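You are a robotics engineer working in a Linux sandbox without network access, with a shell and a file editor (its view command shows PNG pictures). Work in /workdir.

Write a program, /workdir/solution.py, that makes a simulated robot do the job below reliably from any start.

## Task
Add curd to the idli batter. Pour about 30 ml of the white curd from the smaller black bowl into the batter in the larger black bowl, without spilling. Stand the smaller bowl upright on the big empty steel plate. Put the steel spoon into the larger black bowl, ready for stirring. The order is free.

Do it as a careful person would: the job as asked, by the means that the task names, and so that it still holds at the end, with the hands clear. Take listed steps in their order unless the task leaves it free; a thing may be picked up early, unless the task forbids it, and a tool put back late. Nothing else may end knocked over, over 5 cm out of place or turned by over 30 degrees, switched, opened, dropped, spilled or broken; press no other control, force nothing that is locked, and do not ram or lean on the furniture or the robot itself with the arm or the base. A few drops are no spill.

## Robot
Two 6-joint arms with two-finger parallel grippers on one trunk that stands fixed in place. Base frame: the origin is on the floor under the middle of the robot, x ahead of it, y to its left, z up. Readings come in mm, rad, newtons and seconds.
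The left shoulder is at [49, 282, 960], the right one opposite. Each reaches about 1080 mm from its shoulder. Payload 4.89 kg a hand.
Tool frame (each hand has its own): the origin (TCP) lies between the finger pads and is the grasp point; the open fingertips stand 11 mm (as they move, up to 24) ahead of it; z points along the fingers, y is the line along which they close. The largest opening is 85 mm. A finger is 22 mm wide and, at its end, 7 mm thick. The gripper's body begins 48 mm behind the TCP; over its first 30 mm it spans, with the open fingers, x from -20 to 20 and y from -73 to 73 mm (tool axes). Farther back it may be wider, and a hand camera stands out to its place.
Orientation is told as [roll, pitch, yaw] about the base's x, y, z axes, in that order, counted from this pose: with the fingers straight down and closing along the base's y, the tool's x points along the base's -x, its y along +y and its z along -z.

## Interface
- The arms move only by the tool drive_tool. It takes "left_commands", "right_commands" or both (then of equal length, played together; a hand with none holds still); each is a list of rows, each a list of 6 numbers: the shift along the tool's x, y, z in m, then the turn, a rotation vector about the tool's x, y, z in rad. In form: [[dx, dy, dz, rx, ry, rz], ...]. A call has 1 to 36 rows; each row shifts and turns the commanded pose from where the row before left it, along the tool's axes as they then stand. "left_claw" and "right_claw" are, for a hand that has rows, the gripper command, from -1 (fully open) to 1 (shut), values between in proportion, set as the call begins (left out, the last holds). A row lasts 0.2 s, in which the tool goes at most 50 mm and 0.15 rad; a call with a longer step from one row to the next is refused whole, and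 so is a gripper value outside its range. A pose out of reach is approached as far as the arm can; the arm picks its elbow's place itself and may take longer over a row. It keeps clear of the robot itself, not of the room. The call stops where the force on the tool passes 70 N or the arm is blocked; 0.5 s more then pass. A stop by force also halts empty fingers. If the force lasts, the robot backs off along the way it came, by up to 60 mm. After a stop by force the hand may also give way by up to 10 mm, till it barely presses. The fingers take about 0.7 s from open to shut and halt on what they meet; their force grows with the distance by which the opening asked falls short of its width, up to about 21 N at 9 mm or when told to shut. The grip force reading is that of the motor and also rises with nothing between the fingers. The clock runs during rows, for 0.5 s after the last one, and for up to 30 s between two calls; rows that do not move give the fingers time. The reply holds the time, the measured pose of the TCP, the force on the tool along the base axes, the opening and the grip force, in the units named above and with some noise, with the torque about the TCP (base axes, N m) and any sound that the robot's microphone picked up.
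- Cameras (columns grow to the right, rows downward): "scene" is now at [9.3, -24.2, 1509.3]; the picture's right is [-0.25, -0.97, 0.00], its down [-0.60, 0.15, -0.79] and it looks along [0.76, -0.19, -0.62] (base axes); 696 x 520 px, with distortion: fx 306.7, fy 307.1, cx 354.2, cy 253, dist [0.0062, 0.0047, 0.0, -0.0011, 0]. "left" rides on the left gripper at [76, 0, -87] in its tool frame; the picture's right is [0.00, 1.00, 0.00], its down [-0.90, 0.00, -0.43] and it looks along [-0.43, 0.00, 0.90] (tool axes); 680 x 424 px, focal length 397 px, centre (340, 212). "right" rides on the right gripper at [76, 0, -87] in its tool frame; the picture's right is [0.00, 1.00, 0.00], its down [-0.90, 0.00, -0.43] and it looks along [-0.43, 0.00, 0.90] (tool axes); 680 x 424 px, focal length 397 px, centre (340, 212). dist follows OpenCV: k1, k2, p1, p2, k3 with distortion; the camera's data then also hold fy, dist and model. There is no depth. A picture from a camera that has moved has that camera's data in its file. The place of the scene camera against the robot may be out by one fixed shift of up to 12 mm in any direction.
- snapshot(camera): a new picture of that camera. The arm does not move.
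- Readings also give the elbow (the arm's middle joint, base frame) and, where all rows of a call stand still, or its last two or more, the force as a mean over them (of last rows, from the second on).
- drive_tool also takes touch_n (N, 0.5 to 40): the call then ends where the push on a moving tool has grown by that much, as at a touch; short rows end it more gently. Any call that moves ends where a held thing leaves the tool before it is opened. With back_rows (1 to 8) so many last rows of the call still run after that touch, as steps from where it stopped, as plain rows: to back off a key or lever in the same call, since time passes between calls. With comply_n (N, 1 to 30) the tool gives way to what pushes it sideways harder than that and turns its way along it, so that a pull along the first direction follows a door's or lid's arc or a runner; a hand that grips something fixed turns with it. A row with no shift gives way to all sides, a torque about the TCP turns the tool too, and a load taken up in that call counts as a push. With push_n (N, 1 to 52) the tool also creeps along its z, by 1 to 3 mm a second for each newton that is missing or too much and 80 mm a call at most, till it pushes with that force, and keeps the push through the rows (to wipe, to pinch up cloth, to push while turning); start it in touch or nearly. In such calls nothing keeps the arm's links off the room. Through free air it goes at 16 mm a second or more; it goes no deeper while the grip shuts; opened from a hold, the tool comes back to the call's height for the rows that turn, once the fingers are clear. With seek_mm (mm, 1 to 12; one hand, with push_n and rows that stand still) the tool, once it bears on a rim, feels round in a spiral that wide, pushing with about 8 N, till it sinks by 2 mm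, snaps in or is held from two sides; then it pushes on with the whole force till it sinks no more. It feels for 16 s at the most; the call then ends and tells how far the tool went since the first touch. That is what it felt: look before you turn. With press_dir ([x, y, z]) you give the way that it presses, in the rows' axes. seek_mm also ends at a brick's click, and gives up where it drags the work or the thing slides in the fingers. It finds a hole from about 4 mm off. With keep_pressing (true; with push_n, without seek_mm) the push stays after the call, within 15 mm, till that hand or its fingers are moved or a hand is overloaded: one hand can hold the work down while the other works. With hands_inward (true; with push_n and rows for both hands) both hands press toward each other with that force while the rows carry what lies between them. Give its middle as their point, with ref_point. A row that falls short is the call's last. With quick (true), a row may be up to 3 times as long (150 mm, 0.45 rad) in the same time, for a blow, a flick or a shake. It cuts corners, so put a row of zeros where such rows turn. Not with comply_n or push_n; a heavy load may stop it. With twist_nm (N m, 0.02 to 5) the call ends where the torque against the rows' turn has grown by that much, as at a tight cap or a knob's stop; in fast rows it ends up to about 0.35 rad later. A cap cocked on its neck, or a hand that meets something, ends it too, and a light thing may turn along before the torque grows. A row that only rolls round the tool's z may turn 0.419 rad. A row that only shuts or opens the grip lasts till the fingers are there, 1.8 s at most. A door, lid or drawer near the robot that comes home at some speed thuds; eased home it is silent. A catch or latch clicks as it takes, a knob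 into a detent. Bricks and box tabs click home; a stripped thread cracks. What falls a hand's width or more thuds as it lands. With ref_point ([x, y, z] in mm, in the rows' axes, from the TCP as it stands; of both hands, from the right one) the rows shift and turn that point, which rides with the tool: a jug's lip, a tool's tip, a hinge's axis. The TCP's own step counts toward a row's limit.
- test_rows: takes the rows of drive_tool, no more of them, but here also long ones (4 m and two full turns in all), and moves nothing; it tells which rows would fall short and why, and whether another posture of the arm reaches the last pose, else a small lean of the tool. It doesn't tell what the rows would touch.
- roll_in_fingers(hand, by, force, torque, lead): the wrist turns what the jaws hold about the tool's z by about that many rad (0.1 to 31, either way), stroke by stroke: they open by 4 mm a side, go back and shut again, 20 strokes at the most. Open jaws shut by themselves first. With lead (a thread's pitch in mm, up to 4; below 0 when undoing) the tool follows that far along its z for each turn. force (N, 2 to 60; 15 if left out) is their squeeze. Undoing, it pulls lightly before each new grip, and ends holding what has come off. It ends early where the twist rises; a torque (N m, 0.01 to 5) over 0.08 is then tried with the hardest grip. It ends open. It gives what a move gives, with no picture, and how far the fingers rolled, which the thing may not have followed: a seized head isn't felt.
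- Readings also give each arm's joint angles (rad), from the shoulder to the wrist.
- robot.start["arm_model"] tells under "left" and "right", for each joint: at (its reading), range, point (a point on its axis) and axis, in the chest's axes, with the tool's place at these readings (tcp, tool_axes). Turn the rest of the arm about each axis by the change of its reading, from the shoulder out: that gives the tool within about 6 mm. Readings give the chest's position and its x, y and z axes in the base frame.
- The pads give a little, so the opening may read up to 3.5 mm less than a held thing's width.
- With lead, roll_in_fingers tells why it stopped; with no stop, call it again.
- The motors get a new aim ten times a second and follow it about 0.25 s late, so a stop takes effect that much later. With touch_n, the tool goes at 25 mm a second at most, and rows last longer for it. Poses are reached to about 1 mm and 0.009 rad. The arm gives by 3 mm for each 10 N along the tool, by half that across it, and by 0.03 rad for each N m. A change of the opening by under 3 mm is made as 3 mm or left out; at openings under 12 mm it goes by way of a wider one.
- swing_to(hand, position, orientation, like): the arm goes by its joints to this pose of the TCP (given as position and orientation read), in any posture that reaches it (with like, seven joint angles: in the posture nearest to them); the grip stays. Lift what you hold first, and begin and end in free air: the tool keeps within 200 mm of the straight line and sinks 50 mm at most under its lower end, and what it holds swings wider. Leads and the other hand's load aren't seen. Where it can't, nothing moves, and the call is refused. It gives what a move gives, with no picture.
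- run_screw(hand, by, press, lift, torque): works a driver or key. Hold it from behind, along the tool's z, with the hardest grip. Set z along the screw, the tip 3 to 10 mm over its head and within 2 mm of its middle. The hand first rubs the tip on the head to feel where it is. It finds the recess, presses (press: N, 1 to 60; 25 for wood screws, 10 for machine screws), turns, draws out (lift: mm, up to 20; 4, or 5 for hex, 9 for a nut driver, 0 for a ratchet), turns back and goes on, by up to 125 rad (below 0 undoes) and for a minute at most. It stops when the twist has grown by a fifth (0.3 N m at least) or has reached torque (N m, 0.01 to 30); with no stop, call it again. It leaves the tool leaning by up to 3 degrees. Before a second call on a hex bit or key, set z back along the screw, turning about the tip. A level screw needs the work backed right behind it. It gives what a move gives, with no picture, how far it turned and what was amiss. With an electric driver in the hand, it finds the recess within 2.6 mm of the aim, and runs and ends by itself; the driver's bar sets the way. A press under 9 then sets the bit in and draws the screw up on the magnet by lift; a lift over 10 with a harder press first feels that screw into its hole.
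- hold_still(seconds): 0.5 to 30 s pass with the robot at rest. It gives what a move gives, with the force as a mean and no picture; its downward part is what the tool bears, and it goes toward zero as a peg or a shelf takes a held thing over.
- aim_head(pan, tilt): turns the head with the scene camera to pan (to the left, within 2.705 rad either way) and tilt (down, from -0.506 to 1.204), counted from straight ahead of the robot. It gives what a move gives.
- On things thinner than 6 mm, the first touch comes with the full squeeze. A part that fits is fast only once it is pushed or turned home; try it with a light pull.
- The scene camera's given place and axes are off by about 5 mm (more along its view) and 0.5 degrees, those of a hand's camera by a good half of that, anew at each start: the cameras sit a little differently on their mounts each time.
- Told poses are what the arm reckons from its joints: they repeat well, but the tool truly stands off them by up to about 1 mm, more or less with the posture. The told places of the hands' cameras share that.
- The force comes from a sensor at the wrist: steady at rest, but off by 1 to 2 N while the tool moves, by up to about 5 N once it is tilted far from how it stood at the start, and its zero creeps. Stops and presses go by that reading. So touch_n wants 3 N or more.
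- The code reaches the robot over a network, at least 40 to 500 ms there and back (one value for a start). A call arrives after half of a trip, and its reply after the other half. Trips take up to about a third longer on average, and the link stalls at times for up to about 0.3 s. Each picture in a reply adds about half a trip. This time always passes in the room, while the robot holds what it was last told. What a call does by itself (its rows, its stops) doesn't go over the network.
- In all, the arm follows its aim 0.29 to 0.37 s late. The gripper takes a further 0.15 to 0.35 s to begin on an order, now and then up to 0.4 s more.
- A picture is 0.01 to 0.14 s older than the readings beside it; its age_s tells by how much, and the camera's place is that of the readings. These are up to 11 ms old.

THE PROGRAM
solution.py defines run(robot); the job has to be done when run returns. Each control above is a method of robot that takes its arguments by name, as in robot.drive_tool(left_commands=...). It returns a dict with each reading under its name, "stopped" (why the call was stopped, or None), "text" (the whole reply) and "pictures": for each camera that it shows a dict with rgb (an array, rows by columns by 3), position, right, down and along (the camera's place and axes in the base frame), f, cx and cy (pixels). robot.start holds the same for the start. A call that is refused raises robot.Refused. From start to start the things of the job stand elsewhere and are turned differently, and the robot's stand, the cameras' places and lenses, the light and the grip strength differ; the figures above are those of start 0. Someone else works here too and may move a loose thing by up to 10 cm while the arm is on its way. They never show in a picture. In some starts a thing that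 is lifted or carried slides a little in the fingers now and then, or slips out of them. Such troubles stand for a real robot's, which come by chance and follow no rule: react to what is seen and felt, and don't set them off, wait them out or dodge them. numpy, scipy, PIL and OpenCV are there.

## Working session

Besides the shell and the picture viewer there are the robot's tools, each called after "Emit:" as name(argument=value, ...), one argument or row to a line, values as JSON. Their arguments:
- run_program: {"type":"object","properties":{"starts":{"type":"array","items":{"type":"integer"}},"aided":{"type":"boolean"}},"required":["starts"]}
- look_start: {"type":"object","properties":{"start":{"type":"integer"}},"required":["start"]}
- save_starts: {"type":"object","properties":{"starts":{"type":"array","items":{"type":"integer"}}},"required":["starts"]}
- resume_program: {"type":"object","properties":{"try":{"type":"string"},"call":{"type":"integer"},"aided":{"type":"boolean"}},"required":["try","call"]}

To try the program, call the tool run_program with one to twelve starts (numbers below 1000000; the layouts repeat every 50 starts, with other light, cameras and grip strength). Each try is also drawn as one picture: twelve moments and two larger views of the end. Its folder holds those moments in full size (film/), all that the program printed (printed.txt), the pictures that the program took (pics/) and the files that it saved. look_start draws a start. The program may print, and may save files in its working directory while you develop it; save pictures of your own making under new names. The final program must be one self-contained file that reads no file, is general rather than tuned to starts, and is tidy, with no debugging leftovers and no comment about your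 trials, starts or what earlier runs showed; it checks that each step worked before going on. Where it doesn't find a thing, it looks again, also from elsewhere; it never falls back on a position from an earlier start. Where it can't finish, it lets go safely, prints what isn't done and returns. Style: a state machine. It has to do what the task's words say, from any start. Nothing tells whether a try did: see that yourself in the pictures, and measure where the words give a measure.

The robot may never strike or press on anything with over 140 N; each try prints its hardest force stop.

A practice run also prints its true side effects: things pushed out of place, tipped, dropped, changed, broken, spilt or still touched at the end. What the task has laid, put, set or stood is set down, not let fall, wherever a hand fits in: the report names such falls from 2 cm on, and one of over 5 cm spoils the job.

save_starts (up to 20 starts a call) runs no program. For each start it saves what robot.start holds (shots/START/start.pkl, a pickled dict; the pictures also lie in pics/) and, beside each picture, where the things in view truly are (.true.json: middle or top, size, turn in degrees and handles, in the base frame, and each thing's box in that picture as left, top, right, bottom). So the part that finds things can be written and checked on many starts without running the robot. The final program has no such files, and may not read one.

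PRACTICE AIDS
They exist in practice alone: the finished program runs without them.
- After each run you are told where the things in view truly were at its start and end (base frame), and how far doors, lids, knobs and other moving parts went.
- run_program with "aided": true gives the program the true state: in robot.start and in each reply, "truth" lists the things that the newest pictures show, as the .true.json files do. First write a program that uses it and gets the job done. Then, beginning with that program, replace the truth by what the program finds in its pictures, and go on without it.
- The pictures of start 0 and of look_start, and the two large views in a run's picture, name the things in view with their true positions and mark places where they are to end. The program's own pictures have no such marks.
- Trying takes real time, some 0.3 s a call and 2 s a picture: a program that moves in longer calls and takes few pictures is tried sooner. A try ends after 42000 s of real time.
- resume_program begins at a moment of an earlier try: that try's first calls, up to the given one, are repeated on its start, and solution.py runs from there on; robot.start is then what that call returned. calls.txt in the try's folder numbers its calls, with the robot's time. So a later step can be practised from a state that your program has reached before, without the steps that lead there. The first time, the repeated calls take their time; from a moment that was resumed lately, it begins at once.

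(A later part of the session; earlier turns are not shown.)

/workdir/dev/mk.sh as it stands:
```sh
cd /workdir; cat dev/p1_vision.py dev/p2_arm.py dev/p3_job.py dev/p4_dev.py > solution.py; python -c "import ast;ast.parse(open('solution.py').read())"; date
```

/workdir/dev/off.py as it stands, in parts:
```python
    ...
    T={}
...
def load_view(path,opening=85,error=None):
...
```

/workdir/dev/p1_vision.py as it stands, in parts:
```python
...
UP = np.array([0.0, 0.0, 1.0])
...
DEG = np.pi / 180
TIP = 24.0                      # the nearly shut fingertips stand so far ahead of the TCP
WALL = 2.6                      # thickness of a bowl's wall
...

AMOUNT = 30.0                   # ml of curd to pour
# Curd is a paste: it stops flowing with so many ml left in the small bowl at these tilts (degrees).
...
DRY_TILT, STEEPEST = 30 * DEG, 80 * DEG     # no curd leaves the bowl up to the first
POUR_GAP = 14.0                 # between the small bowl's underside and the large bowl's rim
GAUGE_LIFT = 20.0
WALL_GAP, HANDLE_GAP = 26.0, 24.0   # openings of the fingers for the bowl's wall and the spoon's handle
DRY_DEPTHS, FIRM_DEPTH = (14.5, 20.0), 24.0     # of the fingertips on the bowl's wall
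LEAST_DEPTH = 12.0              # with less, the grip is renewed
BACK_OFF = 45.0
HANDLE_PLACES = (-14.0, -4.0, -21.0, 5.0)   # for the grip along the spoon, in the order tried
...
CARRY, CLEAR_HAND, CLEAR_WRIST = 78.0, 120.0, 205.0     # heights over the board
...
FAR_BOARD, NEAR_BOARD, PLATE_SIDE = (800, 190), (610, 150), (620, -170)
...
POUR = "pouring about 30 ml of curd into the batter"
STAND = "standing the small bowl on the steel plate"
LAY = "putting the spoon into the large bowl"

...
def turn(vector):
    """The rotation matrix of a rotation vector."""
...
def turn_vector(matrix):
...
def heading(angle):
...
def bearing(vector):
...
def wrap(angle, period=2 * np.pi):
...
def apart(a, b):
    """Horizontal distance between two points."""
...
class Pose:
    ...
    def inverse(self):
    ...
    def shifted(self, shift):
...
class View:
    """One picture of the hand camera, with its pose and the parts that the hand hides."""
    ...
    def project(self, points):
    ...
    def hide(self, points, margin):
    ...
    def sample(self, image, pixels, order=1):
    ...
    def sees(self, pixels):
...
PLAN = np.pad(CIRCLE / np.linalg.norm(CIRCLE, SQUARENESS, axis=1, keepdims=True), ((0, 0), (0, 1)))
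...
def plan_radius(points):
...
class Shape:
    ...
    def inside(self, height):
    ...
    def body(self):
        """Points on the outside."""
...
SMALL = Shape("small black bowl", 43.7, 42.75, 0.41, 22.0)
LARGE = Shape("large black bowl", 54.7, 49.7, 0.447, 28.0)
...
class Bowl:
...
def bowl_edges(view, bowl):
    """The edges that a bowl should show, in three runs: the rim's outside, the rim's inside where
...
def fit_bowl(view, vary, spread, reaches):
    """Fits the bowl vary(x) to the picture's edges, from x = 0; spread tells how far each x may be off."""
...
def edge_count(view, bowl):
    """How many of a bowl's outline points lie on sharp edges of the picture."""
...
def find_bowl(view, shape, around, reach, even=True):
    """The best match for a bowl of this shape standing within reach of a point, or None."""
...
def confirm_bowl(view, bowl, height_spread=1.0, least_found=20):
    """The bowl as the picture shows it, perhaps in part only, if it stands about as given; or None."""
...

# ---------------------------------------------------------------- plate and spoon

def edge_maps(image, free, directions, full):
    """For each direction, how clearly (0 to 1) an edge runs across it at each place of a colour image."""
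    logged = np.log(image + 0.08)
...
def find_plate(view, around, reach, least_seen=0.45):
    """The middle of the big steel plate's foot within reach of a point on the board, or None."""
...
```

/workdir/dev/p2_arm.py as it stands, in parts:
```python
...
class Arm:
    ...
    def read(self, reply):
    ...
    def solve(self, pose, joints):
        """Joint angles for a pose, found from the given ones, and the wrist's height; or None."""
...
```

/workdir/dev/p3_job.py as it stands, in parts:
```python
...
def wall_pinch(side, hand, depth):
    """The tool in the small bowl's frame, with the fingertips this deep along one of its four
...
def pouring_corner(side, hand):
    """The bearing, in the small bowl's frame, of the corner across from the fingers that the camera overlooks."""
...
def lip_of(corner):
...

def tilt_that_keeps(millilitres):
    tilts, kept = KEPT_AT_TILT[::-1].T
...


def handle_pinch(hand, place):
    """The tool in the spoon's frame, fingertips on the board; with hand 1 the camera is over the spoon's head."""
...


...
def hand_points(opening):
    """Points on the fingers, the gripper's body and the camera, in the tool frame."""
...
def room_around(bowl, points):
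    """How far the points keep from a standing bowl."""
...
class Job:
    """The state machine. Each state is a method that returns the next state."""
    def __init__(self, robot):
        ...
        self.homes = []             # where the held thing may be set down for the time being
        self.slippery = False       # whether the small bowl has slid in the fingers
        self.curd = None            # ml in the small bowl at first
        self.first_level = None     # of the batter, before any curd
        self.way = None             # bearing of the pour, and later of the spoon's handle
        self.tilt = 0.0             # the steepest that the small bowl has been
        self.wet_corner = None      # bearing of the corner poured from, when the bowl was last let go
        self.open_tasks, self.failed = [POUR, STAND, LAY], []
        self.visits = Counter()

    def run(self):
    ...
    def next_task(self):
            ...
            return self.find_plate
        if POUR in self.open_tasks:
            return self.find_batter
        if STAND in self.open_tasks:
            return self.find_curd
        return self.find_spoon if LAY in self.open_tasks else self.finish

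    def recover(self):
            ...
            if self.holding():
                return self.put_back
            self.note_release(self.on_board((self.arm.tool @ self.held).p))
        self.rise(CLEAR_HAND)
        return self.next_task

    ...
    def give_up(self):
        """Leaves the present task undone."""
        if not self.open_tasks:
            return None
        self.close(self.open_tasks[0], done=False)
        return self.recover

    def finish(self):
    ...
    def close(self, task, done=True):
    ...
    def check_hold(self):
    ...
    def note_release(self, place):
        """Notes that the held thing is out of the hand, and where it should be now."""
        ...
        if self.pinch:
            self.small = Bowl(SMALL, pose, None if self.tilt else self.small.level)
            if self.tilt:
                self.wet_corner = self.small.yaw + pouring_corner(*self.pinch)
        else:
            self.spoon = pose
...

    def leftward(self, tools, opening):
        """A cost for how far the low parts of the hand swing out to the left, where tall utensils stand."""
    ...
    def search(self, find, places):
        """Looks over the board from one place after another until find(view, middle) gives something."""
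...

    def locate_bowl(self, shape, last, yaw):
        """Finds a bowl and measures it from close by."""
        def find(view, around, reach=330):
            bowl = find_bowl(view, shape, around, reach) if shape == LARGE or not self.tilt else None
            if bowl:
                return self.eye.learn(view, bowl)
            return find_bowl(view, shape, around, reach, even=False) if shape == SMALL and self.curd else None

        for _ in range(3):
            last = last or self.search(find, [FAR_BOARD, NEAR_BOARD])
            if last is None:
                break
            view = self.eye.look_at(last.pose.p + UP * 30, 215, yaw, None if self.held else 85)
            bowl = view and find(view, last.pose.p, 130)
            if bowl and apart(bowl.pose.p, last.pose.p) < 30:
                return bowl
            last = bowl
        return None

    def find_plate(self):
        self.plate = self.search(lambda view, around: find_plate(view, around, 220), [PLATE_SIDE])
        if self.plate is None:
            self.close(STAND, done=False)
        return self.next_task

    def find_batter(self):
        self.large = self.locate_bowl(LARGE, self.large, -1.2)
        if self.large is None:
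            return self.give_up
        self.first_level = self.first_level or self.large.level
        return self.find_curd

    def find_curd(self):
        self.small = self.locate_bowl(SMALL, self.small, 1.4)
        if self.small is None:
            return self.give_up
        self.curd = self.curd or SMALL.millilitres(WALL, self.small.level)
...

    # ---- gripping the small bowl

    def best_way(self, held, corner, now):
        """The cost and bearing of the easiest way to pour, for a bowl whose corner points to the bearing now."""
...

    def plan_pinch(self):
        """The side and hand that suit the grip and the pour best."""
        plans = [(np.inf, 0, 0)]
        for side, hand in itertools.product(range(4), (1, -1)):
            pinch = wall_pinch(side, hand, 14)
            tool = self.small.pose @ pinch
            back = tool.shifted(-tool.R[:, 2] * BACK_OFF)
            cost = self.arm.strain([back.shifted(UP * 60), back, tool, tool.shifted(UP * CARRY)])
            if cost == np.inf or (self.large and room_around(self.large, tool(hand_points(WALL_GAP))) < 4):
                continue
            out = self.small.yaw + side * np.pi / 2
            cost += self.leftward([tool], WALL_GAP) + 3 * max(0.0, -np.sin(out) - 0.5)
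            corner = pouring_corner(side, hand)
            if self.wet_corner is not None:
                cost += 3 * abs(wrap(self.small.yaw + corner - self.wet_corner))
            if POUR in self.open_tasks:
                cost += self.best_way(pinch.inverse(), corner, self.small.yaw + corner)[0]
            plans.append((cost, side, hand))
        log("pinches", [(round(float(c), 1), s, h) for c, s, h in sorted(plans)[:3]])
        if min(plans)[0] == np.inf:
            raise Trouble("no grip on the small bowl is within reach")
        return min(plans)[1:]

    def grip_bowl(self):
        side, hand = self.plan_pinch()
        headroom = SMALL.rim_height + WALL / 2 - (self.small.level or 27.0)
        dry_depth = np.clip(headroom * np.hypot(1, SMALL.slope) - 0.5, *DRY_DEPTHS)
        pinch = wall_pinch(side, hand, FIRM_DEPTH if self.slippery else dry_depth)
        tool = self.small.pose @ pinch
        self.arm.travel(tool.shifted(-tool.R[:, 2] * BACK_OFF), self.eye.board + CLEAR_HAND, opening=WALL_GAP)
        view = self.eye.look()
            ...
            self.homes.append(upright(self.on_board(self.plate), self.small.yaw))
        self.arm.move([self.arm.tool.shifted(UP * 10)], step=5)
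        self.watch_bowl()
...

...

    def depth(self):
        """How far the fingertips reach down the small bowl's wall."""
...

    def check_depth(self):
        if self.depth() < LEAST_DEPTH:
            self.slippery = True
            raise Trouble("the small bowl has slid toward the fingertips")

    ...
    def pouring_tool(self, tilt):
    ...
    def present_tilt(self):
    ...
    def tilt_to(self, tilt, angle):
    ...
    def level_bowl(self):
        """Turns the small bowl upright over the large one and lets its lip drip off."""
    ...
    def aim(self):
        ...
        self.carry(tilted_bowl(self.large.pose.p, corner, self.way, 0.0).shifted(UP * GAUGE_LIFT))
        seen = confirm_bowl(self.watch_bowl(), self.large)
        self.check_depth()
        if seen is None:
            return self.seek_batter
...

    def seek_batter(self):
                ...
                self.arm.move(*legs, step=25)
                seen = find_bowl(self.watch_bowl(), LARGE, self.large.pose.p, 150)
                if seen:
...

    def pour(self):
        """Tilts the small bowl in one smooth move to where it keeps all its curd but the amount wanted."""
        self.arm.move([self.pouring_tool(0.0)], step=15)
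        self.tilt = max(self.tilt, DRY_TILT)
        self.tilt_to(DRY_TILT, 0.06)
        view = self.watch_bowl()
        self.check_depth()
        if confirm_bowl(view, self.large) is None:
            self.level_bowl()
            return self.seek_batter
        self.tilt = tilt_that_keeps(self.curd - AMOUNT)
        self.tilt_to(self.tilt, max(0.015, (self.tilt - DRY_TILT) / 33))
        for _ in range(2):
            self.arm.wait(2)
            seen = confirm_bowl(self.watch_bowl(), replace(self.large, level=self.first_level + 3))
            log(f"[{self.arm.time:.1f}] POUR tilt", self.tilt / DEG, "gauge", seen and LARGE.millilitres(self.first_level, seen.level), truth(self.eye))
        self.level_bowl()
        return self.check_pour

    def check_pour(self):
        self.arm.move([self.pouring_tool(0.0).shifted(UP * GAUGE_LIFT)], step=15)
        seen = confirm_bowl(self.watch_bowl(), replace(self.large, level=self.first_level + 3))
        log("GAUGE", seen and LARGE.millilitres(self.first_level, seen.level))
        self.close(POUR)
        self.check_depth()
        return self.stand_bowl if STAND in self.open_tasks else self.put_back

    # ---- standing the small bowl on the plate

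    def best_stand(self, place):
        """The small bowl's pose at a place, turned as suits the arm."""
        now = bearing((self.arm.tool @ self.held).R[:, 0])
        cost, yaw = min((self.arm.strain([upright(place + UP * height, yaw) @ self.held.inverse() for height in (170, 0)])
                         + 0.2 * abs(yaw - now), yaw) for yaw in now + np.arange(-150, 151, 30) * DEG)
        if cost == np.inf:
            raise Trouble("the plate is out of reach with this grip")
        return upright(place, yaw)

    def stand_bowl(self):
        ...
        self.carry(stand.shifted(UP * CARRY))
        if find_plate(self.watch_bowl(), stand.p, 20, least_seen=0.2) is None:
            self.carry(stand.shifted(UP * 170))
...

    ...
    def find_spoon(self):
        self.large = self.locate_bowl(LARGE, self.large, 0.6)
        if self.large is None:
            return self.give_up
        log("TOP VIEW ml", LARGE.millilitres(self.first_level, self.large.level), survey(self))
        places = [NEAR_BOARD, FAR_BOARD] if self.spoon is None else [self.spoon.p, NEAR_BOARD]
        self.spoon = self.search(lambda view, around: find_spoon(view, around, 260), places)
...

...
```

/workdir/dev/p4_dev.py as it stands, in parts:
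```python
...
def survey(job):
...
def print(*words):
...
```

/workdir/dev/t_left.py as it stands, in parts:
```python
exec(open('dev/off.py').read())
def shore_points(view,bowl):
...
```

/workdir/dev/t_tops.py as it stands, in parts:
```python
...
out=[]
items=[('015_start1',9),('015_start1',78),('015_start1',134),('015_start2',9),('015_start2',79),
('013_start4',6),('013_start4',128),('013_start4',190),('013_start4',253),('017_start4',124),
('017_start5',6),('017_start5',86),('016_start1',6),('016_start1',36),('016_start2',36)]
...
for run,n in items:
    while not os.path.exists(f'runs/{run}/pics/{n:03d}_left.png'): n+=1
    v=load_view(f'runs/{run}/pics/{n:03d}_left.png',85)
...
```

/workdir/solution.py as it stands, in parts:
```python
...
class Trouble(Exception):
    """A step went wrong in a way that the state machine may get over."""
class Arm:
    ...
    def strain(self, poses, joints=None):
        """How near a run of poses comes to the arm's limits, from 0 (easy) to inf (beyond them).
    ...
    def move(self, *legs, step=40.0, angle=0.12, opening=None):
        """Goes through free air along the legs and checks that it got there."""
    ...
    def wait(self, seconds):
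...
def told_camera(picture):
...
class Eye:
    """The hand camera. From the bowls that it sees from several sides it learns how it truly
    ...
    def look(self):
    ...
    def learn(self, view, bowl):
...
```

View /workdir/m.png

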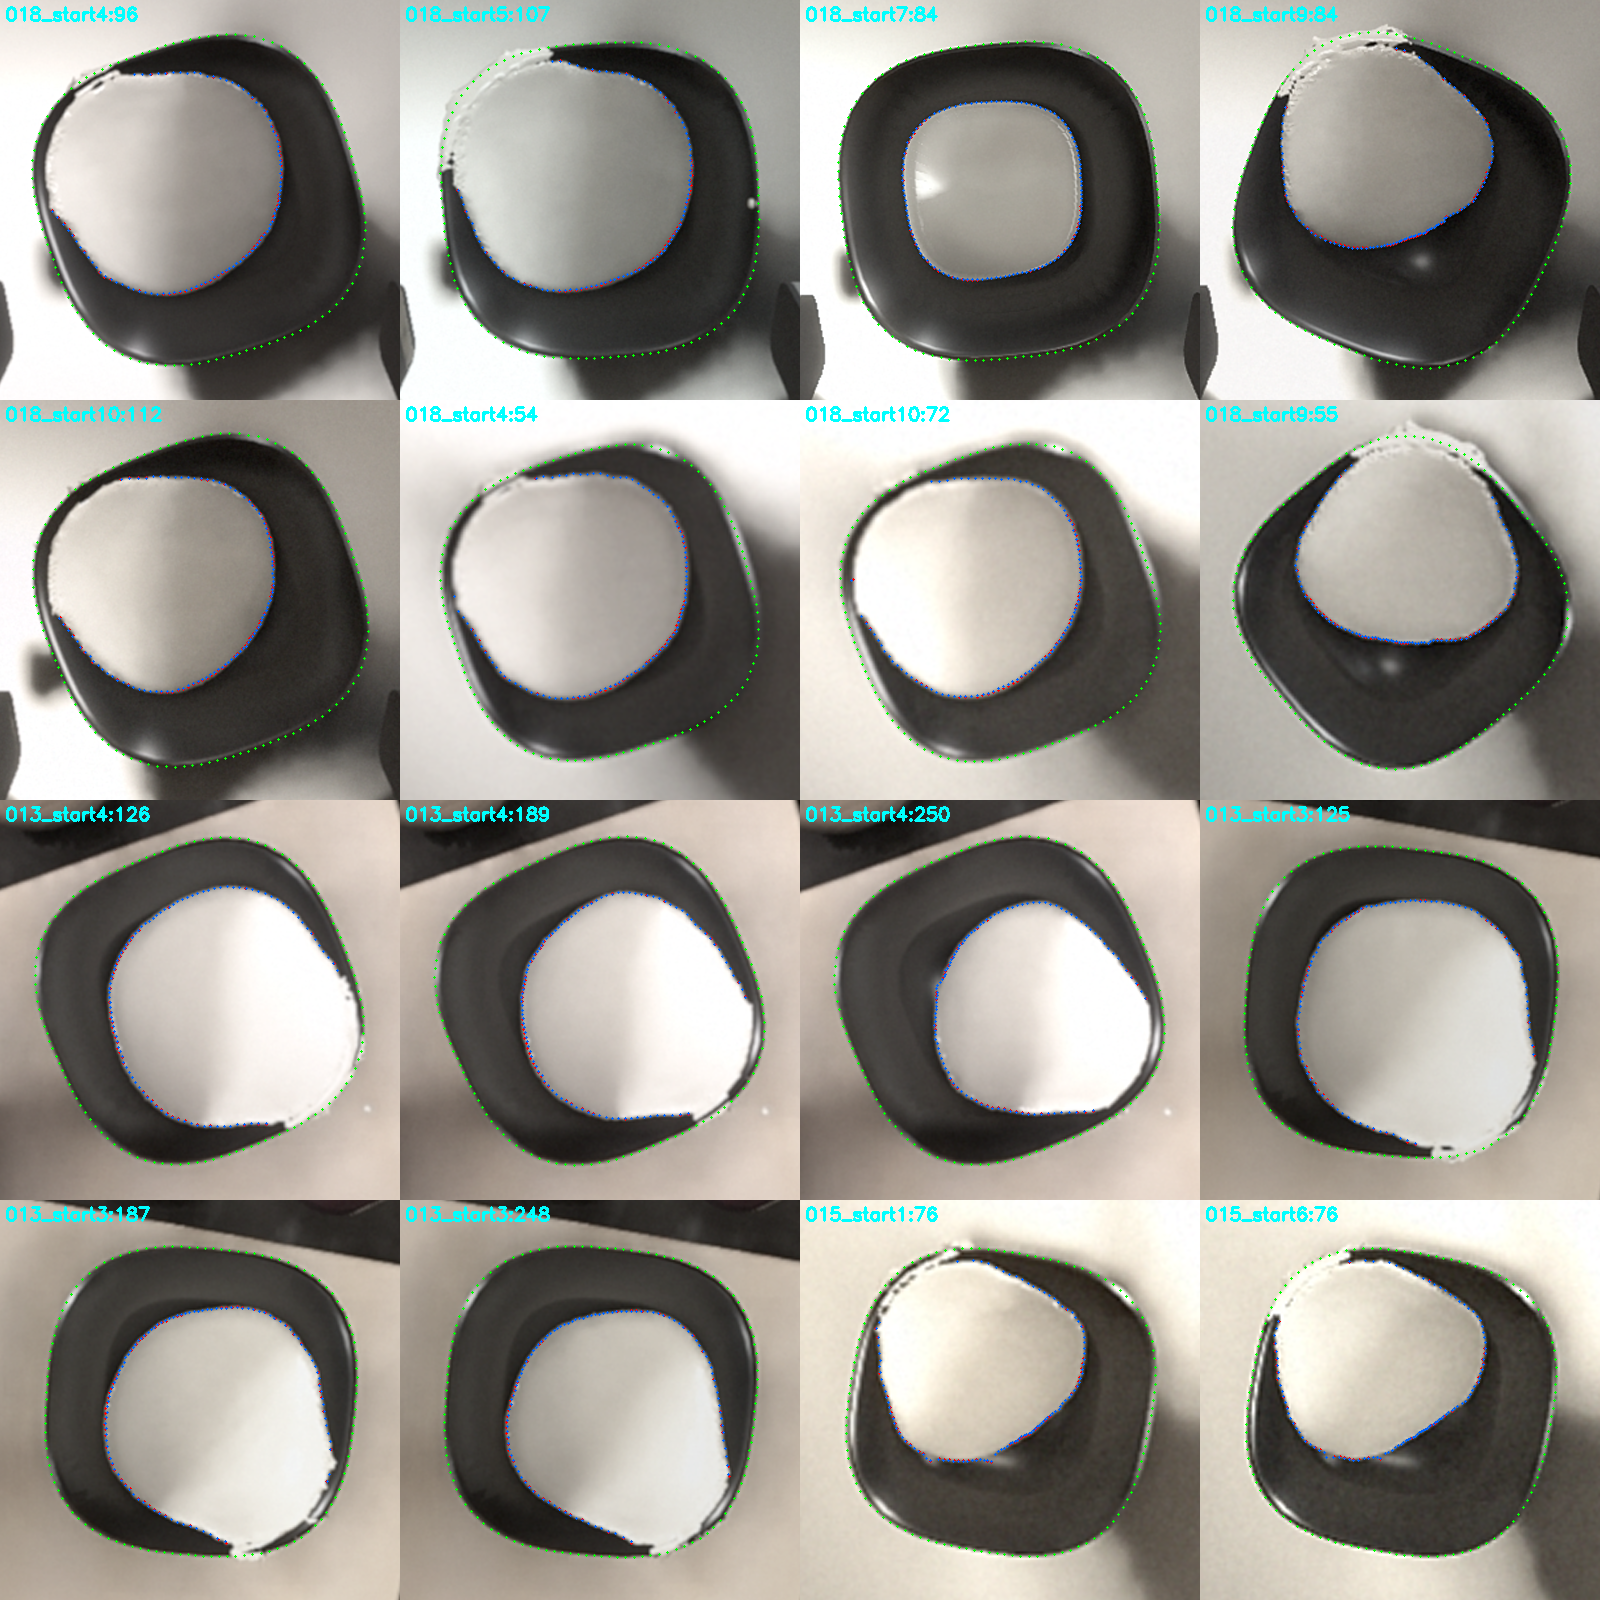

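```bash
cd /workdir; python3 - <<'E'
s=open('dev/p1_vision.py').read()
s=s.replace('''

# ---------------------------------------------------------------- plate and spoon
''','''

# ---------------------------------------------------------------- the curd

def bottom_height(radius):
    """How high the small bowl's inside lies at this half width."""
    return np.maximum(WALL, (radius - SMALL.inside(0)) / SMALL.slope)


@dataclass(frozen=True)
class Surface:
    """The curd's surface, as a plane in the small bowl's frame."""
    middle: float
    rise: np.ndarray

    def height(self, points):
        return self.middle + points[..., :2] @ self.rise

    @property
    def slant(self):
        return np.arctan(np.linalg.norm(self.rise))

    @property
    def millilitres(self):
        grid = np.stack(np.meshgrid(*[np.arange(-44.0, 45.0)] * 2), -1)
        depth = np.minimum(self.height(grid), SMALL.rim_height + WALL / 2) - bottom_height(plan_radius(grid))
        return depth.clip(0).sum() / 1000


def curd_surface(view, bowl):
    """The plane through the line where the white curd meets the small bowl's black inside, or None."""
    radii = np.arange(SMALL.inside(SMALL.rim_height - 2), 0, -0.12)
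    points = PLAN[:, None] * radii[:, None] + UP * bottom_height(radii)[:, None]
    eye = bowl.pose.inverse()(view.camera.p)
    at_rim = eye + (points - eye) * (SMALL.rim_height - eye[2]) / (points[..., 2:] - eye[2])
    pixels = view.project(bowl.pose(points))
    in_sight = (plan_radius(at_rim) < SMALL.rim - 3) & view.sees(pixels)
    if not in_sight.any():
        return None
    grey = view.sample(view.grey, pixels)
    black, white = np.percentile(grey[in_sight], (2, 85))
    bare = in_sight & (grey < black + 0.36 * (white - black))
    first = np.minimum(len(radii) - bare[:, ::-1].argmax(1), len(radii) - 1)
    rays = np.arange(len(PLAN))
    shore = points[rays, first][bare.any(1) & (in_sight & ~bare)[rays, first]]
    if len(shore) < 15 or white < 2 * black:
        return None
    terms, weight = np.column_stack([np.ones(len(shore)), shore[:, :2]]), np.ones(len(shore))
    for scale in (6, 3, 1.5, 1.5, 1.5, 1.5):
        plane = np.linalg.solve(terms.T * weight @ terms + np.diag([0, 1, 1]), terms.T * weight @ shore[:, 2])
        weight = 1 / (1 + ((shore[:, 2] - terms @ plane) / scale) ** 2)
    log("surface", len(shore), weight.mean(), plane[0], np.arctan(plane[1:]) / DEG)
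    return Surface(plane[0], plane[1:]) if weight.mean() > 0.4 else None


# ---------------------------------------------------------------- plate and spoon
''')
open('dev/p1_vision.py','w').write(s)
E
cat > dev/t_runny.py <<'E'
exec(open('dev/off.py').read())
import builtins
log=lambda *w: builtins.print('   ',*(np.round(x,2) if not isinstance(x,(str,type(None))) else x for x in w),end='')
c=np.pi/4; lip=lip_of(c)
if len(sys.argv)<2:
  for s in range(10,56,5):
    g=np.tan(s*DEG)*heading(c)[:2]; print(s, round(Surface(44-g@lip[:2],g).millilitres,1))
out=[]
for run,side,hand,depth,level,pics in [('018_start4',2,1,14.5,29.94,(24,26,30)),('018_start7',2,1,15,29.6,(24,26,30)),('018_start9',2,1,19,25.3,(24,27,31)),('018_start10',2,1,17,27.2,(41,44,48)),('015_start1',2,1,19,25.5,(24,26,30)),('015_start2',2,1,11,26,(27,27,31)),('015_start6',2,1,19,25.5,(24,26,30)),('017_start4',2,-1,14.5,29.94,(27,27,31))]:
    held=wall_pinch(side,hand,depth).inverse()
    try: vs=[load_view(f'runs/{run}/pics/{n:03d}_left.png',2.5) for n in pics]
    except Exception as e: print(run,e); continue
    v=vs[1]
    def slid(x):
        spin, tips = turn(x[3:6]), UP * (TIP - 6)
        return Bowl(SMALL, v.tool @ Pose(tips - spin @ tips + x[:3], spin) @ held, level+x[6])
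    b=fit_bowl(v,slid,(3,3,4,.02,.02,.02,1),(16,10,6,3,2,2)); held=v.tool.inverse()@b.pose
    builtins.print(run,b.rim_found,b.level_found,round(b.level,1),end='')
    for v in vs[1:]:
        b=Bowl(SMALL,v.tool@held); s=curd_surface(v,b)
        builtins.print(' =>',s and (round(s.slant/DEG,1),round(s.millilitres,1)),end='')
    builtins.print()
    im=(v.rgb[:,:,::-1]**0.7*255).astype(np.uint8).copy()
    for q in bowl_edges(v,b)[0][:120]: cv2.circle(im,tuple(int(round(a)) for a in q),1,(0,255,0),-1)
    if s:
        h=np.full(120,25.)
        for _ in range(8): P=PLAN*SMALL.inside(h)[:,None]; h=s.height(P)
        for q in v.project(b.pose(P+UP*h[:,None])): cv2.circle(im,tuple(int(round(a)) for a in q),1,(0,0,255),-1)
    im=im[100:400,300:620] if hand<0 else im[100:400,60:380]
    im=cv2.resize(im,None,fx=1.2,fy=1.2); cv2.putText(im,run,(5,20),0,.7,(255,255,0),2); out.append(im)
while len(out)%4: out.append(out[0]*0)
cv2.imwrite('m.png',np.vstack([np.hstack(out[k:k+4]) for k in range(0,len(out),4)]))
E
python3 dev/t_runny.py
```

```text
10 124.7
15 103.6
20 83.9
25 65.3
30 47.7
35 32.7
40 21.4
45 13.2
50 7.4
55 3.4
018_start4 53 49 30.1    surface 50 0.98 30.61 [-0.46 -0.22] => (np.float64(0.5), np.float64(98.3))    surface 49 0.81 32.26 [ 4.68 -5.53] => (np.float64(7.2), np.float64(107.1))
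018_start7 47 42 29.9    surface 43 1.0 30.09 [-0.21 -0.13] => (np.float64(0.2), np.float64(95.8))    surface 30 0.98 27.71 [ 20.   -16.65] => (np.float64(25.2), np.float64(92.1))
018_start9 39 45 25.3    surface 46 0.98 25.72 [-0.43 -0.06] => (np.float64(0.4), np.float64(75.8))    surface 48 0.9 24.77 [ 7.81 -4.58] => (np.float64(9.0), np.float64(72.6))
018_start10 46 23 28.6    surface 43 0.88 25.49 [7.36 1.47] => (np.float64(7.5), np.float64(75.4))    surface 44 0.91 28.05 [ 9.69 -5.59] => (np.float64(11.1), np.float64(87.7))
015_start1 38 46 25.9    surface 48 0.92 26.35 [-0.27 -0.04] => (np.float64(0.3), np.float64(78.6))    surface 48 0.84 27.57 [ 4.1  -4.61] => (np.float64(6.2), np.float64(84.4))
015_start2 48 27 25.4    surface 56 0.71 24.89 [3.51 1.86] => (np.float64(4.0), np.float64(72.4))    surface 56 0.81 28.35 [ 2.7  -4.41] => (np.float64(5.2), np.float64(87.9))
015_start6 53 46 25.6    surface 48 0.92 25.96 [-0.12  0.  ] => (np.float64(0.1), np.float64(76.9))    surface 50 0.79 25.18 [ 7.29 -4.87] => (np.float64(8.7), np.float64(74.3))
017_start4 [Errno 2] No such file or directory: 'runs/017_start4/pics/027_left.json'
```

View /workdir/m.png

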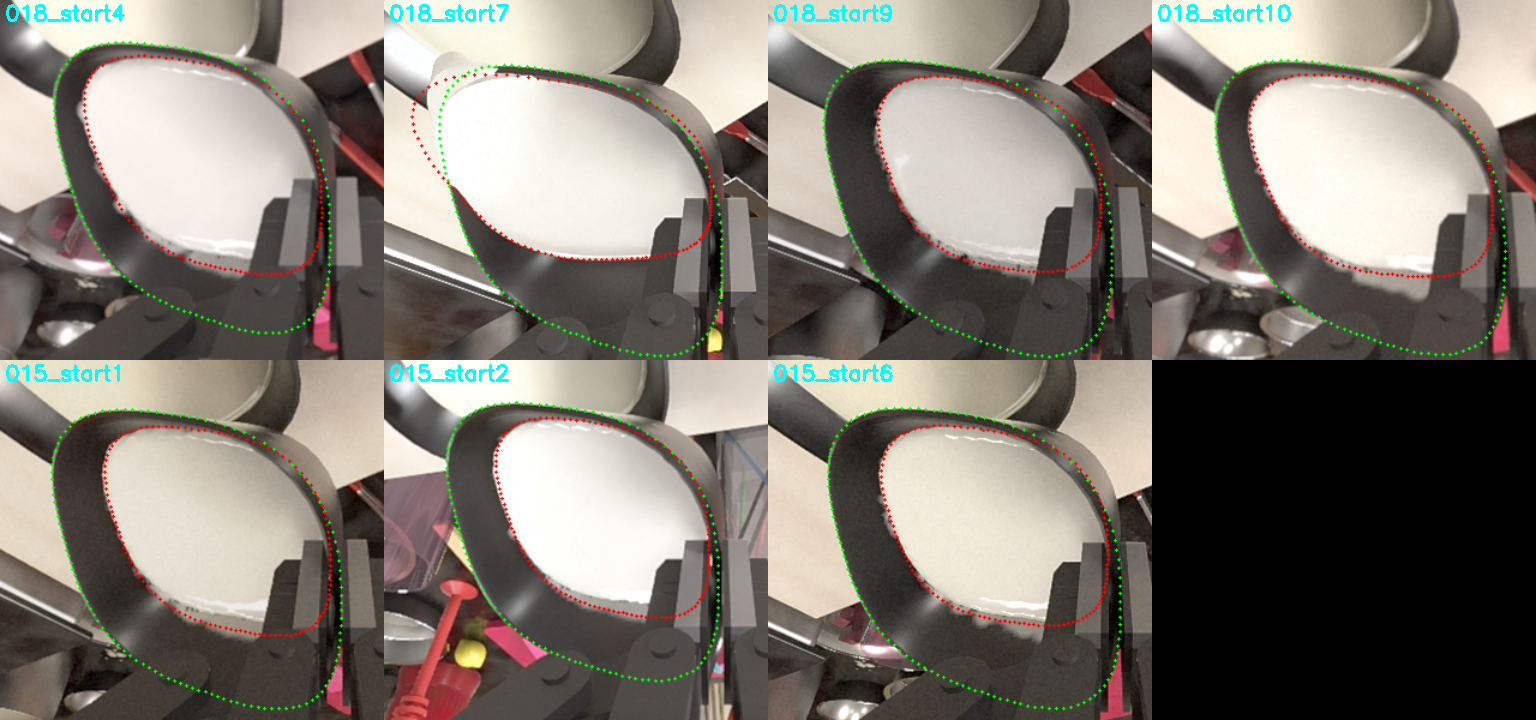

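```bash
cd /workdir; cp -r dev dev_018; python3 - <<'E'
import re
def sub(s,a,b,n=1):
    assert s.count(a)>=1,a
    return s.replace(a,b) if n==0 else s.replace(a,b,n)
s=open('dev/p1_vision.py').read()
a=s.index('AMOUNT = 30.0'); b=s.index('POUR_GAP = ')
s=s[:a]+'''AMOUNT, LEAST_AMOUNT, MOST_AMOUNT = 30.0, 24.0, 40.0    # ml of curd to pour
MOST_TOP_UPS = 2
# Curd stops flowing with so many ml left in the small bowl at these tilts (degrees).
THICK_KEEPS = np.array([(41, 95.0), (50, 78.0), (55, 66.5), (58, 60.5), (63, 55.0), (71, 48.0), (80, 40.0), (90, 32.0)])
RUNNY_KEEPS = np.array([(33, 90.0), (41, 63.0), (49, 40.0), (55, 27.5), (65, 12.0)])
TEST_TILT, STEEPEST = 30 * DEG, 82 * DEG
RUNNY_SLANT = 17 * DEG          # at the test tilt, only runny curd lies more slanted in its bowl
BULGE = 5.0                     # ml that a thick heap holds beyond the plane through its edge
'''+s[b:]
a=s.index('DRY_DEPTHS, FIRM'); b=s.index('BACK_OFF = ')
s=s[:a]+'''GRIP_DEPTHS = (14.0, 22.0)      # of the fingertips on the bowl's wall, as the curd allows
SAFE_DEPTH, LEAST_DEPTH = 12.0, 8.0     # with less, the grip is renewed before a carry, and before a pour
'''+s[b:]
s=sub(s,'GAUGE_LIFT = 20.0','LOOK_LIFT = 20.0')
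s=sub(s,'''LAY = "putting''','''MEASURE = "making sure of the amount poured"
LAY = "putting''')
open('dev/p1_vision.py','w').write(s)

s=open('dev/p3_job.py').read()
s=sub(s,'GAUGE_LIFT','LOOK_LIFT',0)
a=s.index('def tilt_that_keeps'); b=s.index('def handle_pinch')
s=s[:a]+'''def dry_depth(surface, side):
    """How deep the fingertips can reach along a wall of the small bowl without touching the curd."""
    out, along = heading(side * np.pi / 2), heading((side + 1) * np.pi / 2)
    height = surface.middle
    for _ in range(3):
        height = surface.height(out * SMALL.inside(height) + np.outer((-11, 11), along)).max()
    return (SMALL.rim_height + WALL / 2 - height) * np.hypot(1, SMALL.slope)


def tilt_that_keeps(millilitres, runny):
    tilts, kept = (RUNNY_KEEPS if runny else THICK_KEEPS)[::-1].T
    return min(np.interp(millilitres, kept, tilts) * DEG, STEEPEST)


'''+s[b:]
a=s.index('        self.slippery = False'); b=s.index('        self.visits = Counter()')
s=s[:a]+'''        self.curd = None            # ml in the small bowl at first
        self.surface = None         # of the curd, when the small bowl last stood
        self.stirred = False        # whether the curd has lost its level, by a tilt or a fall
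        self.runny = False
        self.top_ups = []           # ml that were missing after each pour
        self.way = None             # bearing of the pour, and later of the spoon's handle
        self.open_tasks, self.failed = [POUR, STAND, MEASURE, LAY], []
'''+s[b:]
s=sub(s,'''        if POUR in self.open_tasks:
            return self.find_batter
        if STAND in self.open_tasks:
            return self.find_curd
        return self.find_spoon if LAY in self.open_tasks else self.finish
''','''        if not self.open_tasks:
            return self.finish
        first_states = {POUR: self.find_batter, STAND: self.find_curd, MEASURE: self.check_pour, LAY: self.find_spoon}
        return first_states[self.open_tasks[0]]
''')
s=sub(s,'''                return self.put_back
            self.note_release(''','''                return self.put_back
            self.stirred = self.stirred or self.pinch is not None
            self.note_release(''')
s=sub(s,'''            self.small = Bowl(SMALL, pose, None if self.tilt else self.small.level)
            if self.tilt:
                self.wet_corner = self.small.yaw + pouring_corner(*self.pinch)
''','''            self.small = Bowl(SMALL, pose, None if self.stirred else self.small.level)
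''')
a=s.index('    def locate_bowl'); b=s.index('    def find_plate(self)')
s=s[:a]+'''    def locate_bowl(self, shape, last, yaw):
        """Finds a bowl and measures it from close by; gives it with that view, or None twice."""
        def find(view, around, reach=330):
            bowl = find_bowl(view, shape, around, reach) if shape == LARGE or not self.stirred else None
            if bowl:
                return self.eye.learn(view, bowl)
            return find_bowl(view, shape, around, reach, even=False) if shape == SMALL and self.curd else None

        for _ in range(3):
            last = last or self.search(find, [FAR_BOARD, NEAR_BOARD])
            if last is None:
                break
            view = self.eye.look_at(last.pose.p + UP * 30, 215, yaw, None if self.held else 85)
            bowl = view and find(view, last.pose.p, 130)
            if bowl and apart(bowl.pose.p, last.pose.p) < 30:
                return bowl, view
            last = bowl
        return None, None

    def locate_batter(self, yaw):
        self.large, _ = self.locate_bowl(LARGE, self.large, yaw)
        return self.large is not None

    def locate_curd(self):
        """Finds the small bowl and measures how the curd lies in it."""
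        for yaw in (1.4, -0.4):
            self.small, view = self.locate_bowl(SMALL, self.small, yaw)
            if self.small is None:
                return False
            level = self.small.level
            self.surface = Surface(level, np.zeros(2)) if level else curd_surface(view, self.small)
            if self.surface:
                return True
        return False

'''+s[b:]
a=s.index('    def find_batter'); b=s.index('    # ---- gripping the small bowl')
s=s[:a]+'''    def find_batter(self):
        return self.find_curd if self.locate_batter(-1.2) else self.give_up

    def find_curd(self):
        if not self.locate_curd():
            return self.give_up
        self.curd = self.curd or self.surface.millilitres
        log("curd", self.curd, self.surface.millilitres, self.surface.slant / DEG)
        return self.grip_bowl

'''+s[b:]
a=s.index('    def plan_pinch'); b=s.index('        tool = self.small.pose @ pinch\n        self.arm.travel')
s=s[:a]+'''    def plan_pinch(self):
        """The side, hand and depth that suit the grip and the pour best. Curd that is heaped
        against one corner is gripped from across it and poured over it."""
        plans = [(np.inf, 0, 0, 0.0)]
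        for side, hand in itertools.product(range(4), (1, -1)):
            dry = dry_depth(self.surface, side)
            depth = float(np.clip(dry, *GRIP_DEPTHS))
            pinch = wall_pinch(side, hand, depth)
            tool = self.small.pose @ pinch
            back = tool.shifted(-tool.R[:, 2] * BACK_OFF)
            cost = self.arm.strain([back.shifted(UP * 60), back, tool, tool.shifted(UP * CARRY)])
            if cost == np.inf or (self.large and room_around(self.large, tool(hand_points(WALL_GAP))) < 4):
                continue
            out = self.small.yaw + side * np.pi / 2
            cost += self.leftward([tool], WALL_GAP) + 3 * max(0.0, -np.sin(out) - 0.5)
            cost += 0.1 * (GRIP_DEPTHS[1] - depth) + max(0.0, depth - dry)
            if POUR in self.open_tasks:
                corner = pouring_corner(side, hand)
                cost += 6 * max(0.0, self.surface.slant - 0.2) * abs(wrap(corner - bearing(self.surface.rise))) * 2
                cost += self.best_way(pinch.inverse(), corner, self.small.yaw + corner)[0]
            plans.append((cost, side, hand, depth))
        log("pinches", [(round(float(c), 1), s, h, round(d, 1)) for c, s, h, d in sorted(plans)[:3]])
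        if min(plans)[0] == np.inf:
            raise Trouble("no grip on the small bowl is within reach")
        return min(plans)[1:]

    def grip_bowl(self):
        side, hand, depth = self.plan_pinch()
        pinch = wall_pinch(side, hand, depth)
'''+s[b:]
s=sub(s,"6 * max(0.0, self.surface.slant - 0.2) * abs(wrap(corner - bearing(self.surface.rise))) * 2","12 * max(0.0, self.surface.slant - 0.2) * abs(wrap(corner - bearing(self.surface.rise)))")
a=s.index('        self.arm.move([self.arm.tool.shifted(UP * 10)], step=5)'); b=s.index('    def depth(self)')
s=s[:a]+'''        return self.lift_bowl

    def lift_bowl(self):
        for lift, step in ((10, 5), (CARRY - 10, 25)):
            self.arm.move([self.arm.tool.shifted(UP * lift)], step=step)
            self.watch_bowl()
            self.check_depth(SAFE_DEPTH)
        return self.aim if POUR in self.open_tasks else self.stand_bowl

    def watch_bowl(self):
        """Takes a picture and follows how the small bowl sits in the fingers. Gives the picture
        with that bowl masked out, and the curd's surface as it shows there."""
        self.check_hold()
        view = self.eye.look()
        level = None if self.stirred else self.small.level
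        if self.stirred:
            rim = PLAN * SMALL.rim + UP * SMALL.rim_height
            wet = np.linalg.norm(rim - lip_of(pouring_corner(*self.pinch)), axis=1) < 24
            view.hide((view.tool @ self.held)(rim[wet]), 18)
        counts = [edge_count(view, Bowl(SMALL, view.tool @ self.held.shifted(UP * slide), level)) for slide in range(16)]
        if max(counts) > 1.3 * counts[0] + 6:
            self.held = self.held.shifted(UP * np.argmax(counts))
        if level:
            def slid(x):
                spin, tips = turn(x[3:]), UP * (TIP - 6)
                return Bowl(SMALL, view.tool @ Pose(tips - spin @ tips + x[:3], spin) @ self.held, level)
            seen = fit_bowl(view, slid, (2, 0.5, 2, 0.015, 0.04, 0.005), (10, 6, 3, 2, 2))
            if seen.rim_found >= 20 and seen.level_found >= 15:
                self.held = view.tool.inverse() @ seen.pose
        log("held", int(counts[0]), int(max(counts)), "depth", self.depth(), turn_vector(self.held.R @ wall_pinch(*self.pinch, 0).R) / DEG)
        bowl = Bowl(SMALL, view.tool @ self.held)
        surface = curd_surface(view, bowl)
        view.hide(bowl.pose(SMALL.body()), 8)
        return view, surface

'''+s[b:]
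s=sub(s,'''    def check_depth(self):
        if self.depth() < LEAST_DEPTH:
            self.slippery = True
''','''    def check_depth(self, least):
        if self.depth() < least:
''')
s=sub(s,'''        seen = confirm_bowl(self.watch_bowl(), self.large)
        self.check_depth()
''','''        seen = confirm_bowl(self.watch_bowl()[0], self.large)
        self.check_depth(LEAST_DEPTH)
''')
s=sub(s,'find_bowl(self.watch_bowl(), LARGE','find_bowl(self.watch_bowl()[0], LARGE')
s=sub(s,'find_plate(self.watch_bowl(), ','find_plate(self.watch_bowl()[0], ',0)
a=s.index('    def pour(self)'); b=s.index('    # ---- standing the small bowl')
s=s[:a]+'''    def pour(self):
        """Sees at a small tilt how runny the curd is. Then it tilts the small bowl in one smooth
        move to where it keeps all its curd but the amount wanted."""
        self.arm.move([self.pouring_tool(0.0)], step=15)
        self.stirred = True
        self.tilt_to(TEST_TILT, 0.06)
        view, surface = self.watch_bowl()
        self.check_depth(LEAST_DEPTH)
        if confirm_bowl(view, self.large) is None:
            self.level_bowl()
            return self.seek_batter
        self.runny = surface is not None and self.surface.slant < RUNNY_SLANT < surface.slant
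        tilt = tilt_that_keeps(self.curd - AMOUNT - sum(self.top_ups) / 2, self.runny)
        self.tilt_to(tilt, max(0.015, (tilt - TEST_TILT) / 33))
        self.arm.wait(4.5)
        log(f"[{self.arm.time:.1f}] POUR tilt", tilt / DEG, "runny", self.runny, surface and surface.slant / DEG, peek(self))
        self.level_bowl()
        self.close(POUR)
        self.watch_bowl()
        self.check_depth(SAFE_DEPTH)
        return self.stand_bowl if STAND in self.open_tasks else self.put_back

    def check_pour(self):
        """Measures what the small bowl has kept, and has more poured if that is too much."""
        if not self.locate_curd():
            return self.give_up
        poured = self.curd - self.surface.millilitres - (BULGE if self.surface.slant > RUNNY_SLANT else 0.0)
        print(f"About {poured:.0f} ml of curd have been poured.")
        log("curd left", self.surface.millilitres, self.surface.slant / DEG)
        if poured < LEAST_AMOUNT and len(self.top_ups) < MOST_TOP_UPS and POUR not in self.failed:
            self.top_ups.append(AMOUNT - poured)
            self.open_tasks[:0] = [task for task in (POUR, STAND) if task not in self.failed]
        else:
            self.close(MEASURE, done=LEAST_AMOUNT <= poured <= MOST_AMOUNT)
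        return self.next_task

'''+s[b:]
s=sub(s,'''        self.large = self.locate_bowl(LARGE, self.large, 0.6)
        if self.large is None:
            return self.give_up
        log("TOP VIEW ml", LARGE.millilitres(self.first_level, self.large.level), survey(self))
''','''        if not self.locate_batter(0.6):
            return self.give_up
''')
s=sub(s,'''        self.large = self.locate_bowl(LARGE, self.large, 0.6)
        return self.lay_spoon if self.large else self.give_up
''','''        return self.lay_spoon if self.locate_batter(0.6) else self.give_up
''')
open('dev/p3_job.py','w').write(s)

open('dev/p4_dev.py','w').write('''

import builtins, pickle
def truth(eye, name="small black bowl"):
    t = next((t for t in getattr(eye, "truth", None) or [] if t["name"] == name), None)
    return t and (t["centre"], t["tilt"])
_records = []
def _look(self):
    reply = self.robot.snapshot(camera=self.arm.side); self.truth = reply.get("truth")
    picture = reply["pictures"][self.arm.side]
    told = told_camera(picture)
    return View(picture, told @ self.error, told @ self.mount.inverse(), self.arm.opening)
Eye.look = _look
def peek(job):
    job.eye.look()
    return truth(job.eye)
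_file = open("log.txt", "w")
def log(*words):
    builtins.print(*(np.round(w, 2) if isinstance(w, (float, np.ndarray, np.floating)) else w for w in words), file=_file, flush=True)
    if any(k in str(words[0]) for k in ("POUR", "TOP", "curd", "SLID")) and not str(words[0]).endswith("]"):
        builtins.print(*(np.round(w, 2) if isinstance(w, (float, np.ndarray, np.floating)) else w for w in words))
def print(*words):
    builtins.print(*words); builtins.print("!!", *words, file=_file, flush=True)
_watch = Job.watch_bowl
def watch_bowl(self):
    before, d0 = self.held, self.depth()
    view, surface = _watch(self)
    t = truth(self.eye)
    off = t and (view.tool.inverse()(np.array(t[0])) - self.held(UP * 22))
    log("   true off", off, t and t[1], "of", self.present_tilt() / DEG)
    if d0 - self.depth() > 2 or (t and abs(off[2]) > 3):
        log("SLID", d0, self.depth(), off)
    _records.append(dict(camera=(view.camera.p, view.camera.R), tool=(view.tool.p, view.tool.R), before=(before.p, before.R), after=(self.held.p, self.held.R), truth=t, pinch=self.pinch, level=None if self.stirred else self.small.level, opening=self.arm.opening))
    pickle.dump(_records, open("held.pkl", "wb"))
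    return view, surface
Job.watch_bowl = watch_bowl
_locate = Job.locate_batter
def locate_batter(self, yaw):
    found = _locate(self, yaw)
    if found:
        self.first_level = getattr(self, "first_level", self.large.level)
        if self.stirred: log("TOP VIEW ml", LARGE.millilitres(self.first_level, self.large.level))
    return found
Job.locate_batter = locate_batter
''')
E
sh dev/mk.sh; python3 -c "import ast;ast.parse(open('solution.py').read())"; python3 -m pyflakes solution.py 2>&1 | head; python3 - <<'E'
exec(open('/workdir/dev/off.py').read())
for l in (24,27,30): print(Surface(l,np.zeros(2)).millilitres, SMALL.millilitres(WALL,l), dry_depth(Surface(l,np.zeros(2)),0))
s=Surface(19,np.tan(30*DEG)*heading(np.pi/4)[:2]); print([dry_depth(s,k) for k in range(4)])
E
```

```text
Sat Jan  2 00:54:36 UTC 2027
python3.13: No module named pyflakes
68.49291256317359 68.41261418221119 21.669774347002324
81.44215380093844 81.35114451251349 18.427414095580527
95.30568689980477 95.20900934555571 15.185053844158734
[np.float64(4.099539753728109), np.float64(4.099539753728109), np.float64(35.259887532503186), np.float64(35.25988753250319)]
```

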